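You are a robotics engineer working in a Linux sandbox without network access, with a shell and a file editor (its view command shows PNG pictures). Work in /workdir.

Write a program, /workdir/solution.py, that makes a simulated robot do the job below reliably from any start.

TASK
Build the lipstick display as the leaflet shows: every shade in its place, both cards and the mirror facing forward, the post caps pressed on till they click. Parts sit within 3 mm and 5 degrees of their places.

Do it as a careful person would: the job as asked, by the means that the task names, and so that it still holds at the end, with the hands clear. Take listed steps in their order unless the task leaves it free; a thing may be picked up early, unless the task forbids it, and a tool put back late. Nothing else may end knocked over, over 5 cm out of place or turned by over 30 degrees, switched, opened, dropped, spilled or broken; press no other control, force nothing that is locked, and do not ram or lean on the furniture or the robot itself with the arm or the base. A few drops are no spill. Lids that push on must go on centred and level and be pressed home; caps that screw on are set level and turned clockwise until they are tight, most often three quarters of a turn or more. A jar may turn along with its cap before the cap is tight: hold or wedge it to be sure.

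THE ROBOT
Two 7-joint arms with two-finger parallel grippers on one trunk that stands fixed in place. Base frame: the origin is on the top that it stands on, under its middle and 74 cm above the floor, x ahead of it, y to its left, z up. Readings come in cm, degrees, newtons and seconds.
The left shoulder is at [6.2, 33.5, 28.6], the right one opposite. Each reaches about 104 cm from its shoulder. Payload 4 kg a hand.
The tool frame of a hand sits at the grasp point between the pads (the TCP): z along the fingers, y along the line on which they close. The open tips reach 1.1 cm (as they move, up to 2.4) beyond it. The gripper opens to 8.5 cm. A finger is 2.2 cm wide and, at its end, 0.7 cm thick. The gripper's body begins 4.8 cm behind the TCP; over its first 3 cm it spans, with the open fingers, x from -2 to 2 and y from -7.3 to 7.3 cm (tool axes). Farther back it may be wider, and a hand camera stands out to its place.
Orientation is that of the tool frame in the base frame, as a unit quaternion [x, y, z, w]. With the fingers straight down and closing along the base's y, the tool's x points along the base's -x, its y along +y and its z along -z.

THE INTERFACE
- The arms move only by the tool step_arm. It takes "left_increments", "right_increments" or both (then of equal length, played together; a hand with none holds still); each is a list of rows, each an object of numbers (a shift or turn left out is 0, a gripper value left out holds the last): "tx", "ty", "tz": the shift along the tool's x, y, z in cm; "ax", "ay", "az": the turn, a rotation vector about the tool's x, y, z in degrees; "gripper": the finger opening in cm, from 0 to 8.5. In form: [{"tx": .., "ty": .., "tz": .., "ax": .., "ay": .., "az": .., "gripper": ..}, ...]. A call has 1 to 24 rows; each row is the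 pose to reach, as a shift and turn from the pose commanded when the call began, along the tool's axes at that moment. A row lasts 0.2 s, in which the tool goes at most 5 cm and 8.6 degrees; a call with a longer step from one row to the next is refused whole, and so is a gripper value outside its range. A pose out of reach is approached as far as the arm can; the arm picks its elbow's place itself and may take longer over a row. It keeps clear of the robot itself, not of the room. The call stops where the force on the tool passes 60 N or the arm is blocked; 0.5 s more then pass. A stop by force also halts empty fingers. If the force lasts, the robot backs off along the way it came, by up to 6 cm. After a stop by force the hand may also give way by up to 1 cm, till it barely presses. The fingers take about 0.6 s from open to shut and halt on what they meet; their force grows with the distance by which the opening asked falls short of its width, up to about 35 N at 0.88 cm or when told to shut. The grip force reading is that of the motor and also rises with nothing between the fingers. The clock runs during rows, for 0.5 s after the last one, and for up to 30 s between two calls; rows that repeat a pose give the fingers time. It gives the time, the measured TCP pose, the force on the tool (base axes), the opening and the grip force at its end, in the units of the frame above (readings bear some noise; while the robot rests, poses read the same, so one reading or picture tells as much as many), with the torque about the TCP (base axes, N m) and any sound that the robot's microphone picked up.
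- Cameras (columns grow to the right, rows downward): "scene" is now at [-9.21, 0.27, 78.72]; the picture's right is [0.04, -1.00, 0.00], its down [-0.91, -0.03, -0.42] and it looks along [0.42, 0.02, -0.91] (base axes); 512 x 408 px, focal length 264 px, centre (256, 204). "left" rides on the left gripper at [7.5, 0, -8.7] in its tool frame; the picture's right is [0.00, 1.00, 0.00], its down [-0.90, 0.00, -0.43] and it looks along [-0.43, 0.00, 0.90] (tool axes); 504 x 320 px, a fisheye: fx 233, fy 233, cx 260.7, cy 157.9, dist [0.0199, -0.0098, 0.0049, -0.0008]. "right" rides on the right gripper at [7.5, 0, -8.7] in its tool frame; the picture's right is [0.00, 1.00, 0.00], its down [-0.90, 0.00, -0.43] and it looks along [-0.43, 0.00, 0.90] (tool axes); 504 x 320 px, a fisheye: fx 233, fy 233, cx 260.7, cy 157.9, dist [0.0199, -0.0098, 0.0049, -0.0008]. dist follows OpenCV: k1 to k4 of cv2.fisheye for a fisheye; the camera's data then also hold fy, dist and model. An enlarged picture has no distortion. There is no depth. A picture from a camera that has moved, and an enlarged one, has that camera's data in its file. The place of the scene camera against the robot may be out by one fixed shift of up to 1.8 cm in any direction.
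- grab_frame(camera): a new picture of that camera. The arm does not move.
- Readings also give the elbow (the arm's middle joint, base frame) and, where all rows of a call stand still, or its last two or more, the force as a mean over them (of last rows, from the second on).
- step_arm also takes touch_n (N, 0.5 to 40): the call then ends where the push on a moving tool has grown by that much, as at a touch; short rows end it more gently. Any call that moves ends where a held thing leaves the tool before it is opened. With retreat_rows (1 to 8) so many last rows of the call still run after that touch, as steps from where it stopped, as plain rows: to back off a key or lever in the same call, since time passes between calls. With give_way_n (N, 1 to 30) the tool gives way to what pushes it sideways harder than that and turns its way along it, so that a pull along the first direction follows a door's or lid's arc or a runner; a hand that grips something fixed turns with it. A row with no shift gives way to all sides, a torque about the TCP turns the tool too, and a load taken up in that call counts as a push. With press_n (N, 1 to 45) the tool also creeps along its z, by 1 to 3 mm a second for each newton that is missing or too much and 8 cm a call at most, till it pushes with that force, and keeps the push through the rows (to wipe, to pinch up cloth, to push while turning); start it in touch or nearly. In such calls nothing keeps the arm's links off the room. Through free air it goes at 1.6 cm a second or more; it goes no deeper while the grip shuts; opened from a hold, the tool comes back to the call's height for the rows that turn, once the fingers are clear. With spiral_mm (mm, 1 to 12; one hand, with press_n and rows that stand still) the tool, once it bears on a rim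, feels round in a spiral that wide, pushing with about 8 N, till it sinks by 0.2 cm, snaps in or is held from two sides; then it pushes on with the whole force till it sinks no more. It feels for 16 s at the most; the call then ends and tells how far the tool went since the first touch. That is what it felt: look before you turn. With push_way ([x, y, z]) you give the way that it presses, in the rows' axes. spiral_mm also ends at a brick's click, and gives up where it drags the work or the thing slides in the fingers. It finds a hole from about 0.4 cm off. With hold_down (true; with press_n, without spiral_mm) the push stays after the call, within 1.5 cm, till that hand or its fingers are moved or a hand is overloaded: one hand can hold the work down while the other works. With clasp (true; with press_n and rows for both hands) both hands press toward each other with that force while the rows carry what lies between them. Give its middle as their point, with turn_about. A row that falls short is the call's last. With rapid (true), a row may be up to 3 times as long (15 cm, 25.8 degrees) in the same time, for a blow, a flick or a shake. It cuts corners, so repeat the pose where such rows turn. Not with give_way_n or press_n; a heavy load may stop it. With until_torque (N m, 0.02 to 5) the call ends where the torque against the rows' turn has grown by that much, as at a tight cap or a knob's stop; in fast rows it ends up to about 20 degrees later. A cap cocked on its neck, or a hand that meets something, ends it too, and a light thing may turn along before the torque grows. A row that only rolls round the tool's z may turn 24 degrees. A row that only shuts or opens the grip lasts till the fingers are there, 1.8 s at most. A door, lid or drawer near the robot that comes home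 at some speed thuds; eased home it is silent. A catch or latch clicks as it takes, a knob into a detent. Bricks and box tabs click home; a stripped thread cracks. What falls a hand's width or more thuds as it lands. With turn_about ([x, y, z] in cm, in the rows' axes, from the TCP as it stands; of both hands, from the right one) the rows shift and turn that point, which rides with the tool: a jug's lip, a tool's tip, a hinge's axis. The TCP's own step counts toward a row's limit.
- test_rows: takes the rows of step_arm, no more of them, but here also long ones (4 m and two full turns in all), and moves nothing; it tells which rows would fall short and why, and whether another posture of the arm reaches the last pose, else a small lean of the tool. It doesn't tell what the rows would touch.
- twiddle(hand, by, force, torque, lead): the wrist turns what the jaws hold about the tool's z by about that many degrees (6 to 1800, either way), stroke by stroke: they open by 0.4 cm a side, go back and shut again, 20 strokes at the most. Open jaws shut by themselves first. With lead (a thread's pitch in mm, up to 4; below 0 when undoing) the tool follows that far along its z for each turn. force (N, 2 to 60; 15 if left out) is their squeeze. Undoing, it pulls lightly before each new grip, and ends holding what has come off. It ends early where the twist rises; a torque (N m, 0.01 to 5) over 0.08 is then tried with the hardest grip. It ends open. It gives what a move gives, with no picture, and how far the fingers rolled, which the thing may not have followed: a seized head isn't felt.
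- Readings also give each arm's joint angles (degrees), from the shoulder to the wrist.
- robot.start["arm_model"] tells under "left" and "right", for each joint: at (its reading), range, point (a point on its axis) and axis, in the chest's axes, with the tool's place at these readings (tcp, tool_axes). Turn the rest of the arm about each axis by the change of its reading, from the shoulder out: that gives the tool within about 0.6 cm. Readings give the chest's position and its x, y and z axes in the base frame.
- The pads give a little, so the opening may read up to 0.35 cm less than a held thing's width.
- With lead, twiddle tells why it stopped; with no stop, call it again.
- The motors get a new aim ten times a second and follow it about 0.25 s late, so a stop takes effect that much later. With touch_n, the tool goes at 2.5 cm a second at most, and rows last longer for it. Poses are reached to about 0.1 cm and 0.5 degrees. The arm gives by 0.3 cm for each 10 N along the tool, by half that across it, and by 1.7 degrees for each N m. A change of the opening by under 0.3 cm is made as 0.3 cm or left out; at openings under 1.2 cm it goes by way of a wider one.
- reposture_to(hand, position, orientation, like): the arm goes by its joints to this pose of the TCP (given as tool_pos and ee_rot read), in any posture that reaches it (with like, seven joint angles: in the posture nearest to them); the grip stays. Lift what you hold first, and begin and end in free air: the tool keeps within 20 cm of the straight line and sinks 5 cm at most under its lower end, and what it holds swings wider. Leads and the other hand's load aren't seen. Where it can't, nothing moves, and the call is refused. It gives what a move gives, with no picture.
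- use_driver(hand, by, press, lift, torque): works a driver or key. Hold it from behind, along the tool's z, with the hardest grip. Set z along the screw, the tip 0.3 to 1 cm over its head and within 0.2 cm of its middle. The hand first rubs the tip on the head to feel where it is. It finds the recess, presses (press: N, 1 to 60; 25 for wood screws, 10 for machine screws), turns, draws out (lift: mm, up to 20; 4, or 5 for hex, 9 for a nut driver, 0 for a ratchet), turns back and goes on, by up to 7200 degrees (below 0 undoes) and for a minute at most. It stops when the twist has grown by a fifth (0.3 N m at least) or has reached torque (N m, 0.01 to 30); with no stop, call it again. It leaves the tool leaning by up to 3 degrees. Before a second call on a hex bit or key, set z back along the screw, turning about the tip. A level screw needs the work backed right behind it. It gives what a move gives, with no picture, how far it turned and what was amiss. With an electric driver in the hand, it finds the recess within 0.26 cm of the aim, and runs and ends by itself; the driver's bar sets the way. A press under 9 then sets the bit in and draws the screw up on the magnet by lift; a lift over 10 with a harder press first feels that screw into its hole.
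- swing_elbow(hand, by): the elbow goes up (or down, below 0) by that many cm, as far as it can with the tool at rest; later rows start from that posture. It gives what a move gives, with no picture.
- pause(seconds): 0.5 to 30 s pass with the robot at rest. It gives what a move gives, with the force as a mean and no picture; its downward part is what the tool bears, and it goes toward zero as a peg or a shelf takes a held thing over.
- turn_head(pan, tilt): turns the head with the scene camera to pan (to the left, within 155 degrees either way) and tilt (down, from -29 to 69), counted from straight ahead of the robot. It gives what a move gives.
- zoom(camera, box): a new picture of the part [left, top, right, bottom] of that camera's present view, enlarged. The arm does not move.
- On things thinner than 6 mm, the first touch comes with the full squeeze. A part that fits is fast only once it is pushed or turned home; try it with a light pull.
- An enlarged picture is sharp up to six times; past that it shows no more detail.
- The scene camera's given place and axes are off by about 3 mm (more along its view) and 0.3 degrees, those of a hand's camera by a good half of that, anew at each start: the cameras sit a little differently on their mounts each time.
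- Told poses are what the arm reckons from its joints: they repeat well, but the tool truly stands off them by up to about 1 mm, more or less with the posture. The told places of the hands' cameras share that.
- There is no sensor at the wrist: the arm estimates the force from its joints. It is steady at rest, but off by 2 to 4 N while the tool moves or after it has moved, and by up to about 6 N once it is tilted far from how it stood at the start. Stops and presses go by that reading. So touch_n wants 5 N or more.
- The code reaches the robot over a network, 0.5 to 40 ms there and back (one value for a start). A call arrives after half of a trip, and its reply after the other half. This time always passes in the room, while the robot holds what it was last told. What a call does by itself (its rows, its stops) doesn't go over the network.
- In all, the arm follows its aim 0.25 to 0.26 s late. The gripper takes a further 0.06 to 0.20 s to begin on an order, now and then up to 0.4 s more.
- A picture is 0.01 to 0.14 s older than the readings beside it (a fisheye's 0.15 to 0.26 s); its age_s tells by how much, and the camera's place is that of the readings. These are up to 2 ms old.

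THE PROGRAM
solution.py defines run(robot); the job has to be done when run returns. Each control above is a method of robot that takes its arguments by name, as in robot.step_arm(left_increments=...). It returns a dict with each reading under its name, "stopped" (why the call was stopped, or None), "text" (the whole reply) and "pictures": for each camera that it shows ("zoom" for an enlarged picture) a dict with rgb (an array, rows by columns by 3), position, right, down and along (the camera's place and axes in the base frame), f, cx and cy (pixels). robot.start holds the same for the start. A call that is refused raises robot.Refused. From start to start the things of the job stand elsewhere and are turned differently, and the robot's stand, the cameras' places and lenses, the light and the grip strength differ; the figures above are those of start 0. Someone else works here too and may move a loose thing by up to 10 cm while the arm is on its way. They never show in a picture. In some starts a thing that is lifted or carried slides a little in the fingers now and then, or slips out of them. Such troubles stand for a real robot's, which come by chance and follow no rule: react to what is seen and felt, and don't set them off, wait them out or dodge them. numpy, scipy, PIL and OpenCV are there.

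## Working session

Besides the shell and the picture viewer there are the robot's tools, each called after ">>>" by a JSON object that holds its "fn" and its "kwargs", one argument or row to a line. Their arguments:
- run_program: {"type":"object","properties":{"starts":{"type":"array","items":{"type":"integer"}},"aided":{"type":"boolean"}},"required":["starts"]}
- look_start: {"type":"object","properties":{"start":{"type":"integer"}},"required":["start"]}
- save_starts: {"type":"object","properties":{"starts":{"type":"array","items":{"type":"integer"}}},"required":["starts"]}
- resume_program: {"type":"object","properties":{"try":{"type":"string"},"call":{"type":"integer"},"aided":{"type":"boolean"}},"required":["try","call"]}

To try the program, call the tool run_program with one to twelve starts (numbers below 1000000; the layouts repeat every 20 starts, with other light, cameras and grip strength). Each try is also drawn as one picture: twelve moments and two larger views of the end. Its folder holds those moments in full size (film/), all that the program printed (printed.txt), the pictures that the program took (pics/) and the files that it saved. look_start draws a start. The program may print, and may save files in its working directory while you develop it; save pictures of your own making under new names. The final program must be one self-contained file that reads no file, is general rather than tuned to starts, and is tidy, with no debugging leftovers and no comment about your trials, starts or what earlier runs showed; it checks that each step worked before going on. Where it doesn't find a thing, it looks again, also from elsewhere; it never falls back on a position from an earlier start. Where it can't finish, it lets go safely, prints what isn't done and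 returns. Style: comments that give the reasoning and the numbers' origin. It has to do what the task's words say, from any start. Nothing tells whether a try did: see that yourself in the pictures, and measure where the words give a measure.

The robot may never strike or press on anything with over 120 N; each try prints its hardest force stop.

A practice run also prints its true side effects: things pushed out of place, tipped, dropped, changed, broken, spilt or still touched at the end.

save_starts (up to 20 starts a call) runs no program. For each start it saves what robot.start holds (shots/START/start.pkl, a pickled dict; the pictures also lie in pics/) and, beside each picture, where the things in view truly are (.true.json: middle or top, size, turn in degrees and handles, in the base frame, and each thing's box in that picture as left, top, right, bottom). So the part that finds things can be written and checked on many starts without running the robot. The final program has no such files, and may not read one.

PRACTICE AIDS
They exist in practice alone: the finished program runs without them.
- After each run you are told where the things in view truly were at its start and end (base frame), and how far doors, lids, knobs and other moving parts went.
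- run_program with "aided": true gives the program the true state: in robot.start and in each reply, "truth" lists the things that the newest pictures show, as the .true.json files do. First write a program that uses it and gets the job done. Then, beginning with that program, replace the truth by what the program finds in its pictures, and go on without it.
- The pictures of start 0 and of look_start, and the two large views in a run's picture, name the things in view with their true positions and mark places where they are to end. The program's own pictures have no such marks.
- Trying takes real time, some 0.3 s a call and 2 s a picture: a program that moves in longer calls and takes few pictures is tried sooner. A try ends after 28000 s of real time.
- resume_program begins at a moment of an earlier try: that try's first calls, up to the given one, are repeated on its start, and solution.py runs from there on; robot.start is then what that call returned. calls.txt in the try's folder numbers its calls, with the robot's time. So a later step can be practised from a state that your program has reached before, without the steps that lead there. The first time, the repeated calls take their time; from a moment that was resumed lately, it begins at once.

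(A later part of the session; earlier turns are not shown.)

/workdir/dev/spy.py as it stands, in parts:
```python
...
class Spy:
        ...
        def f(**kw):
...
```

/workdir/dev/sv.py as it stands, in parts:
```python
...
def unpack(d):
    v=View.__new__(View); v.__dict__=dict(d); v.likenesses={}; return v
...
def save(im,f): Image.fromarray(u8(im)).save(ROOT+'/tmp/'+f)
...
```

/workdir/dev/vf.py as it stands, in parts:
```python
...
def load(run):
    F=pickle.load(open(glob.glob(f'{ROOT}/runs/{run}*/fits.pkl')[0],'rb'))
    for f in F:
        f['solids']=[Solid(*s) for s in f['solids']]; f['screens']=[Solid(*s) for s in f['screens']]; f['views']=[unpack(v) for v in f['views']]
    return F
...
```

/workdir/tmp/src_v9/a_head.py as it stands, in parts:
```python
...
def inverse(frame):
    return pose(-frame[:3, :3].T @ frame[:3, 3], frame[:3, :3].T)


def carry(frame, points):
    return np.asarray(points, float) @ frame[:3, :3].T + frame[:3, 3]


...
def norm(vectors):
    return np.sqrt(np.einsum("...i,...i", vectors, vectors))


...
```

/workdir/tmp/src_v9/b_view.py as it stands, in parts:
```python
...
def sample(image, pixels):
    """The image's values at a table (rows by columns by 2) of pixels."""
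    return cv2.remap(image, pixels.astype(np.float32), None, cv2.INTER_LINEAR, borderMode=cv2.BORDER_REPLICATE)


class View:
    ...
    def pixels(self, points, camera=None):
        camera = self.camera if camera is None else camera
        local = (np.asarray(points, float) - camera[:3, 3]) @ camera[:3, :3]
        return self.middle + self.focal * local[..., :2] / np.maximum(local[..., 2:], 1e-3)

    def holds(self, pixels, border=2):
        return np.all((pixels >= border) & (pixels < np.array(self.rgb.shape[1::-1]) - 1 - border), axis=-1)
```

View /workdir/tmp/a.png

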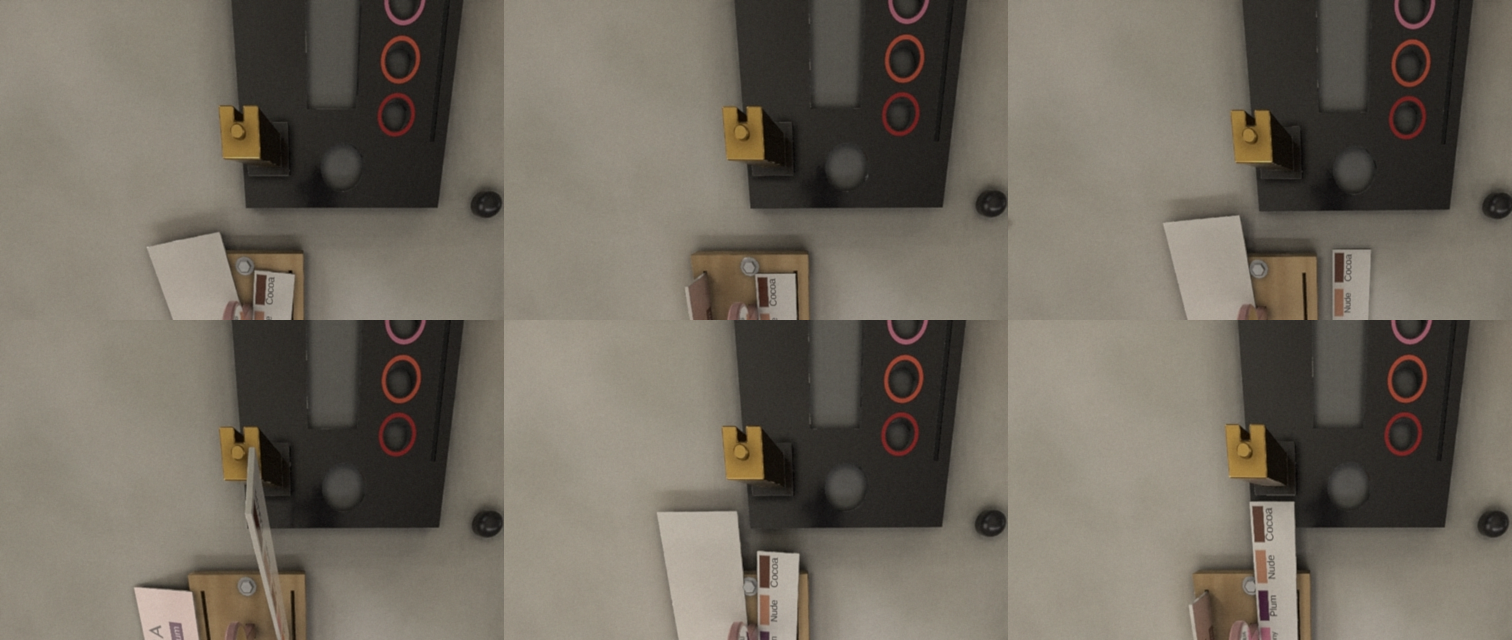

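```bash
cd /workdir/dev; rm -f ../tmp/a.png; python3 - <<'E'
from sv import *
d=pickle.load(open('../runs/035_start46/views.pkl','rb')); s=pickle.load(open('../runs/035_start46/state274.pkl','rb')); R=s['poses'][2]
F=pickle.load(open('../runs/035_start46/fits.pkl','rb'))
V=[unpack(v) for v in d['views']]+[unpack(f['views'][0]) for f in F if 'strip' in f['name'] or 'mirror' in f['name']]
out=[]
for y,z in ((-11,2.8),(11,2.8)):
    c=carry(R,(0,y,z)); ok=[v for v in V if v.holds(v.pixels(c),30)]; ok.sort(key=lambda v:norm(v.eye-c)/v.focal)
    row=[]
    for v in ok[:40:8][:3]:
        g=np.stack(np.meshgrid(np.arange(-6,6,.025),np.arange(-2.5,2.5,.025)),-1); P=carry(R,np.dstack([g[...,0],g[...,1]+y,np.full(g.shape[:2],z-.5)]))
        im=sample(v.rgb,v.pixels(P)).copy()
        for k in range(1,5): im[int((k-.5)*40),::6]=(0,255,0)
        for k in range(1,12): im[::6,k*40]=(0,255,0)
        cv2.putText(im,str(carry(inverse(R),v.eye).round()),(3,12),0,.4,(255,0,0)); row.append(im)
    out.append(np.hstack(row+[np.zeros_like(row[0])]*(3-len(row))))
Image.fromarray(np.vstack(out)).save('../tmp/a.png')
E
```

```text
(no output)
```

View /workdir/tmp/a.png

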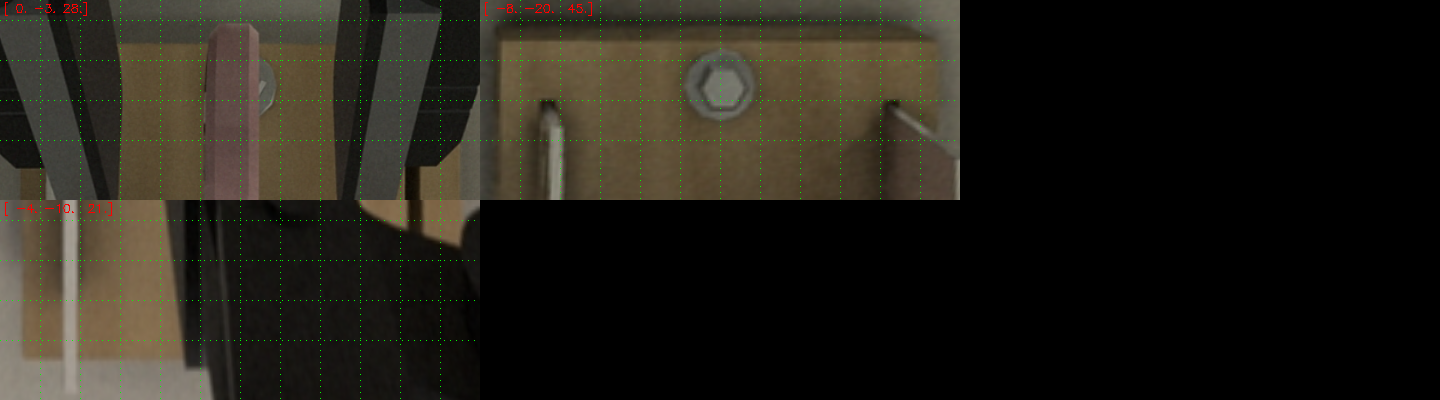

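```bash
cd /workdir && wc -l src/*.py && ls dev && cat src/a_head.py src/b_view.py src/c_arm.py
```

```text
   107 src/a_head.py
    82 src/b_view.py
   189 src/c_arm.py
   111 src/d_shapes.py
   290 src/e_parts.py
   107 src/f_fit.py
   154 src/g_search.py
   134 src/h_plan.py
   338 src/i_scene.py
   247 src/j_handler.py
   131 src/k_job.py
  1890 total
all.sh
bad1.py
bad2.py
base.py
brief.sh
bundle.py
cal1.py
card1.py
cfg.py
col1.py
col2.py
collect.py
d2.sh
det1.py
det2.py
det3.py
dry.py
dry2.py
dry3.py
e1.py
e2.py
ed.py
exp_card.py
exp_card2.py
exp_drop.py
exp_drop2.py
exp_post.py
exp_slip.py
fk.py
from.py
gaps.py
idt.py
idv.py
inject.py
leaf1.py
ly1.py
ly2.py
ly3.py
ly4.py
ly5.py
ly6.py
ly7.py
m1.py
m2.py
m3.py
m4.py
meas1.py
meas2.py
meas3.py
measure_run.py
mk.sh
mont.py
nov1.py
nov2.py
nov3.py
rec.py
resume.py
slips.py
spy.py
sum.py
sv.py
sweeps.py
t1.py
t2.py
t3.py
t4.py
t5.py
t6.py
t7.py
t_plan.py
tools.py
v1.py
vf.py
"""Builds the lipstick display in the order of its leaflet.

Lengths are in cm, angles in degrees, forces in newtons; places are in the robot's base frame unless said otherwise.
"""
import itertools
from dataclasses import dataclass
from functools import cached_property, lru_cache, partial

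import cv2
import numpy as np
from scipy.optimize import least_squares, linear_sum_assignment
from scipy.spatial.transform import Rotation

UP = np.array([0.0, 0.0, 1.0])


class Trouble(Exception):
    """A step did not work; the text says what was seen or felt."""


class Lost(Trouble):
    """A thing is not where it should be; the haunts are poses at or near which it may have come to rest."""

    def __init__(self, text, *haunts):
        super().__init__(text)
        self.haunts = haunts


# ---------------------------------------------------------------------------------------------------------------------
# Poses, as 4 x 4 matrices
# ---------------------------------------------------------------------------------------------------------------------

def pose(place=(0, 0, 0), axes=None):
    result = np.eye(4)
    result[:3, 3] = place
    if axes is not None:
        result[:3, :3] = axes
    return result


def shift(x=0.0, y=0.0, z=0.0):
    return pose((x, y, z))


def turn(x=0.0, y=0.0, z=0.0):
    """The turn by the rotation vector (x, y, z)."""
    return pose(axes=cv2.Rodrigues(np.radians([float(x), float(y), float(z)]))[0])


def turn_of(frame):
    return Rotation.from_matrix(frame[:3, :3]).as_rotvec(degrees=True)


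def inverse(frame):
    return pose(-frame[:3, :3].T @ frame[:3, 3], frame[:3, :3].T)


def carry(frame, points):
    return np.asarray(points, float) @ frame[:3, :3].T + frame[:3, 3]


def yaw_of(frame):
    """The heading of a frame, told by its y axis: that one stays level when a hand pitches."""
    return np.degrees(np.arctan2(-frame[0, 1], frame[1, 1]))


def bearing_of(way):
    return np.degrees(np.arctan2(way[1], way[0]))


def tilt_of(frame):
    return np.degrees(np.arccos(np.clip(frame[2, 2], -1, 1)))


def wrap(angle, period=360.0):
    return (angle + period / 2) % period - period / 2


def norm(vectors):
    return np.sqrt(np.einsum("...i,...i", vectors, vectors))


def cross(a, b):
    """For two single vectors, this is ten times as quick as numpy's."""
    return np.array([a[1] * b[2] - a[2] * b[1], a[2] * b[0] - a[0] * b[2], a[0] * b[1] - a[1] * b[0]])


def unit(vectors):
    return vectors / np.maximum(norm(vectors), 1e-9)[..., None]


def fingers_down(yaw=0.0, pitch=0.0):
    """A hand's turn. At yaw 0 its camera is on the robot's side; with pitch above 0 it leans to its camera's side."""
    return turn(z=yaw) @ turn(y=180 - pitch)


def rows_apart(start, end, step=4.0):
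    """How many rows of step cm and 8 degrees lie between two poses; the robot takes up to 5 cm and 8.6 degrees."""
    return max(norm(end[:3, 3] - start[:3, 3]) / step, norm(turn_of(inverse(start) @ end)) / 8)


def between(start, end, share):
    """The pose that lies this share of the straight way from start to end."""
    result = start @ turn(*turn_of(inverse(start) @ end) * share)
    result[:3, 3] = start[:3, 3] + (end[:3, 3] - start[:3, 3]) * share
    return result



# ---------------------------------------------------------------------------------------------------------------------
# Pictures
# ---------------------------------------------------------------------------------------------------------------------

# The hand camera in the tool frame, from the robot's description; its axes are the picture's right, down and along.
CAMERA_MOUNT = pose((7.5, 0, -8.7), np.array([[0, -0.9028, -0.43], [1, 0, 0], [0, -0.43, 0.9028]]))


def camera_pose(picture):
    """The camera's pose as a picture tells it, with the rounded axes made square again."""
    left, _, right = np.linalg.svd(np.array([picture["right"], picture["down"], picture["along"]], float).T)
    return pose(picture["position"], left @ right)


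def fisheye_pixels(lens, points):
    """Where points, given in the camera's frame, lie in the plain picture of a hand camera."""
    aside = np.hypot(points[:, 0], points[:, 1]) + 1e-9
    angle = np.arctan2(aside, points[:, 2])
    radius = lens["f"] * angle * (1 + sum(k * angle ** (2 * i + 2) for i, k in enumerate(lens.get("dist", ()))))
    return points[:, :2] * (radius / aside)[:, None] + (lens["cx"], lens["cy"])


def sample(image, pixels):
    """The image's values at a table (rows by columns by 2) of pixels."""
    return cv2.remap(image, pixels.astype(np.float32), None, cv2.INTER_LINEAR, borderMode=cv2.BORDER_REPLICATE)


class View:
    """An enlarged picture (these have no distortion) with the poses of its camera and of the hand."""

    def __init__(self, picture, camera, hand, opening):
        self.rgb = np.asarray(picture["rgb"], np.uint8)
        self.focal = picture["f"]
        # Pixel centres lie at half numbers in the camera's data and at whole ones in an array.
        self.middle = np.array([picture["cx"], picture["cy"]]) - 0.5
        self.camera, self.hand, self.opening = camera, hand, opening
        self.likenesses = {}

    @property
    def eye(self):
        return self.camera[:3, 3]

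    @cached_property
    def smooth(self):
        """The picture with less grain, and with its dark parts stretched so that edges show on the black base."""
        return cv2.GaussianBlur(np.sqrt(self.rgb.astype(np.float32) + 5), (0, 0), 1.0)

    @cached_property
    def grain(self):
        """The slope from which on a change in the smooth picture is more likely an edge than grain or shade."""
        return 0.06 + 2 * np.median(norm(np.diff(self.smooth[::4], axis=1)))

    @cached_property
    def fingers(self):
        return placed(finger_solids(self.opening), self.hand, 0.1)

    @cached_property
    def weight(self):
        """How much each pixel counts: the steeper it looks down the more, and not at all where a finger is."""
        rays = np.dstack([*(np.indices(self.rgb.shape[:2])[::-1] - self.middle[:, None, None]) / self.focal,
                          np.ones(self.rgb.shape[:2])])
        return np.clip(-unit(rays) @ self.camera[2, :3], 0, 1).astype(np.float32) ** 2 * self.beside(self.fingers)

    def beside(self, solids):
        """For each pixel 0 if one of the solids covers it, else 1."""
        mask = np.ones(self.rgb.shape[:2], np.float32)
        for solid in solids:
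            corners = solid.skin(100 if solid.shape == "box" else solid.half[0] / 2)
            corners = corners[carry(inverse(self.camera), corners)[:, 2] > 1]
            if len(corners):
                cv2.fillConvexPoly(mask, cv2.convexHull(self.pixels(corners).astype(np.int32)), 0)
        return mask

    def pixels(self, points, camera=None):
        camera = self.camera if camera is None else camera
        local = (np.asarray(points, float) - camera[:3, 3]) @ camera[:3, :3]
        return self.middle + self.focal * local[..., :2] / np.maximum(local[..., 2:], 1e-3)

    def holds(self, pixels, border=2):
        return np.all((pixels >= border) & (pixels < np.array(self.rgb.shape[1::-1]) - 1 - border), axis=-1)

# ---------------------------------------------------------------------------------------------------------------------
# An arm
# ---------------------------------------------------------------------------------------------------------------------

WIDE = 8.5
TOUCH = 6       # the force reading wanders by up to 4 N
ROW_KEYS = ("tx", "ty", "tz", "ax", "ay", "az")
ROWS_A_CALL = 24
# Link lengths, from the joint axes in arm_model.
UPPER_ARM, FOREARM, WRIST_TO_TCP = 42.08, 31.43, 30.95
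REACH = UPPER_ARM + FOREARM - 3.5       # nearer to straight, the elbow has to move fast
FOLDED = 24.3                           # from shoulder to wrist at the elbow's limit of 145 degrees


def wrist_of(hand):
    return hand[:3, 3] - WRIST_TO_TCP * hand[:3, 2]


class Arm:
    """Moves one hand by poses in the base frame and takes its pictures."""

    def __init__(self, robot, side):
        self.robot, self.side = robot, side
        self.lens = robot.start["pictures"][side]
        model = robot.start["arm_model"][side]
        self.shoulder = np.array(robot.start["chest position"]) + (*model["point"][0][:2], model["point"][1][2])
        self.sign = 1 if side == "left" else -1
        self.mount = CAMERA_MOUNT       # where the camera truly sits; calibrate() finds it
        self.offset = np.zeros(3)       # from the places that this arm tells to the frame that both arms share
        self.bias = np.zeros(3)         # from the told TCP to the TCP that the told camera place stands for
        self.clicks = 0                 # how many clicks were heard while it moved
        self.note(robot.start)
        self.aim = self.pose            # the commanded pose: rows run along its axes

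    def note(self, reply):
        self.reply = reply
        self.clicks += reply["text"].count("snap")
        self.told = pose(self.reading("tool_pos"), Rotation.from_quat(self.reading("ee_rot")).as_matrix())
        return reply

    def reading(self, name):
        return np.array(self.reply[f"{self.side}_{name}"], float)

    @property
    def pose(self):
        return shift(*self.offset + self.bias) @ self.told

    @property
    def width(self):
        return float(self.reading("grip_width"))

    def call(self, name, **arguments):
        try:
            return getattr(self.robot, name)(**arguments)
        except self.robot.Refused as refusal:
            raise Trouble(f"{name} was refused: {refusal}") from None

    def rest(self, seconds=0.5):
        return self.note(self.call("pause", seconds=seconds))

    def rows(self, poses, start, grip=None):
        """Rows that take the hand from start through the poses. They count from the commanded pose, so the small gap
        between that and the measured pose is made up for."""
        result, turned = [], np.zeros(3)
        for goal in poses:
            short = turn_of(inverse(start) @ goal)      # past half a turn, the long way round is the one that is meant
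            turned = min((short + laps * 360 * unit(short) for laps in (0, -1, 1)), key=lambda way: norm(way - turned))
            numbers = np.r_[self.aim[:3, :3].T @ (goal[:3, 3] - start[:3, 3]), turned]
            result.append(dict(zip(ROW_KEYS, map(float, numbers)), **({} if grip is None else {"gripper": grip})))
        return result

    def follow(self, way, step=4.0, grip=None, **options):
        """Runs straight from pose to pose in rows of at most step cm; returns why it ended early, or None."""
        start, poses = self.pose, []
        for last, goal in zip([start] + list(way), way):
            count = max(int(np.ceil(rows_apart(last, goal, step) - 1e-6)), 1)
            poses += [between(last, goal, (i + 1) / count) for i in range(count)]
        for first in range(0, len(poses), ROWS_A_CALL):
            batch = poses[first:first + ROWS_A_CALL]
            rows = self.rows(batch, start, grip)
            self.note(self.call("step_arm", **{f"{self.side}_increments": rows}, **options))
            self.aim = self.aim @ inverse(start) @ batch[-1]
            if norm(turn_of(inverse(self.aim) @ self.pose)) > 1.0:      # twice what the arm's accuracy explains
                self.aim = self.pose
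            if "out of reach" in self.reply["text"]:
                return "out of reach"
            if self.reply["stopped"]:
                return self.reply["stopped"]
            start = batch[-1]
        return None

    def touch(self, goal, step=0.1, force=TOUCH):
        """Goes toward the goal till it meets something; tells whether it did."""
        return "force" in (self.follow([goal], step=step, touch_n=force) or "")

    def squeeze(self, opening):
        self.follow([self.pose], grip=opening)

    def press(self, force, rows=8, **options):
        """Pushes straight down with this force for some rows of 0.2 s."""
        still = {f"{self.side}_increments": [{"tx": 0.0}] * rows}
        self.note(self.call("step_arm", **still, press_n=force, push_way=list(map(float, -UP @ self.aim[:3, :3])), **options))

    def reaches(self, way):
        """Whether the robot says that the hand can pass through these poses from where it stands."""
        way = [self.pose] + list(way)
        while len(way) > ROWS_A_CALL + 1:       # the poses that lie closest together are left out first
            del way[1 + np.argmin([rows_apart(*pair) for pair in zip(way, way[2:])])]
        try:
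            answer = self.call("test_rows", **{f"{self.side}_increments": self.rows(way[1:], way[0])})
        except Trouble:     # too many turns in all
            return False
        return "fall short" not in answer["text"]

    def raise_elbow(self):
        """With the upper arm upright, the first and third joint share an axis and drift apart in a swing. Past a
        quarter turn that would flip the shoulder, so it is undone early, which hardly moves the hand."""
        self.note(self.call("swing_elbow", hand=self.side, by=10))
        joints, hand = self.reading("joint angles"), self.pose
        if abs(joints[2]) > 30:
            if abs(joints[2]) > 90:     # to flip back, the hand swings wide
                self.follow([shift(z=np.clip(self.headroom(hand), 0, 25)) @ hand], step=2.5)
            first = -self.sign * bearing_of(wrist_of(hand) - self.shoulder)
            like = first, joints[1] * np.cos(np.radians(joints[2])), 0, joints[3], 0, joints[5], joints[6]
            self.note(self.call("reposture_to", hand=self.side, position=self.reading("tool_pos").tolist(),
                                orientation=self.reading("ee_rot").tolist(), like=list(map(float, like))))
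            self.aim = self.pose

    def headroom(self, hand):
        """How far the hand can rise from this pose before the arm is nearly straight."""
        to_wrist = wrist_of(hand) - self.shoulder
        return np.sqrt(max((REACH - 0.5) ** 2 - norm(to_wrist[:2]) ** 2, 0)) - to_wrist[2]

    def wrist_turn(self, hand):
        """How far the last joint stands from the middle of its range with the elbow up; None if out of reach."""
        to_wrist = wrist_of(hand) - self.shoulder
        reach = norm(to_wrist)
        # The first joint ends 5 degrees short of straight back, so the wrist has to keep 12 degrees from there.
        if not FOLDED + 0.5 < reach < REACH or norm(to_wrist[:2]) < 10 or abs(bearing_of(to_wrist)) > 168:
            return None
        along, aside = unit(to_wrist), unit(cross(UP, to_wrist))
        cosine = (UPPER_ARM ** 2 + reach ** 2 - FOREARM ** 2) / (2 * UPPER_ARM * reach)
        forearm = unit(to_wrist - UPPER_ARM * (cosine * along + np.sqrt(1 - cosine ** 2) * cross(along, aside)))
        hinge = cross(forearm, hand[:3, 2])
        # A wrist that is nearly straight has to spin for a small lean, and it bends by 117 degrees at the most.
        if hinge @ aside < 0.15 or forearm @ hand[:3, 2] < np.cos(np.radians(110)):
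            return None
        return np.degrees(np.arctan2(hinge @ hand[:3, 0], -hinge @ hand[:3, 1]))

    def swing(self, start, goal):
        """Poses that lead round the shoulder from start to goal and keep the first and last joint in range."""
        def polar(hand, wrist_turn):
            place, first_joint = hand[:3, 3] - self.shoulder, bearing_of(wrist_of(hand) - self.shoulder)
            bearing, yaw = first_joint, first_joint + 180 + wrist_turn
            bearing, yaw = bearing + wrap(bearing_of(place) - bearing), yaw + wrap(yaw_of(hand) - yaw)
            return np.r_[bearing, norm(place[:2]), hand[2, 3], yaw, turn_of(inverse(fingers_down(yaw)) @ hand)]

        here = norm(start[:2, 3] - self.pose[:2, 3]) < 1 and norm(turn_of(inverse(start) @ self.pose)) < 5
        first = polar(start, -self.sign * self.reading("joint angles")[6] if here else self.wrist_turn(start) or 0)
        change = polar(goal, self.wrist_turn(goal) or 0) - first
        length = norm([np.radians(change[0]) * (first[1] + max(change[1], 0)), change[1], change[2]])
        count = int(max(length / 3.8, norm(change[3:]) / 7.5)) + 1
        return [shift(*self.shoulder[:2]) @ turn(z=bearing) @ shift(radius, 0, z) @ fingers_down(yaw - bearing) @ turn(*lean)
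                for bearing, radius, z, yaw, *lean in first + np.outer(np.arange(1, count + 1) / count, change)]

    def look(self, points):
        """An enlarged picture that holds the points, as far as the camera sees them."""
        pixels = fisheye_pixels(self.lens, carry(inverse(self.pose @ self.mount), points))
        low, high = pixels.min(0), pixels.max(0)
        return self.zoom(*low, *high)

    def look_round(self):
        """Two enlarged pictures that together show what lies under and beside the camera."""
        return [self.zoom(80, 2, 272, 192), self.zoom(249, 2, 441, 192)]

    def zoom(self, *box):
        size = np.array(self.lens["rgb"].shape[1::-1])
        low, high = np.clip(box[:2], 0, size), np.clip(box[2:], 0, size)
        half = np.maximum(high - low, size[0] / 6) / 2      # more than six times shows no more detail
        middle = np.clip((low + high) / 2, half, size - half)
        box = [int(round(edge)) for edge in (*middle - half, *middle + half)]
        picture = self.call("zoom", camera=self.side, box=box)["pictures"]["zoom"]
        # The camera's data have more digits than the tool's reading, so the hand's pose is taken from them.
        told = camera_pose(picture) @ inverse(CAMERA_MOUNT)
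        self.bias = told[:3, 3] - self.told[:3, 3]
        self.told[:3, :3] = told[:3, :3]
        return View(picture, self.pose @ self.mount, self.pose, self.width)
```

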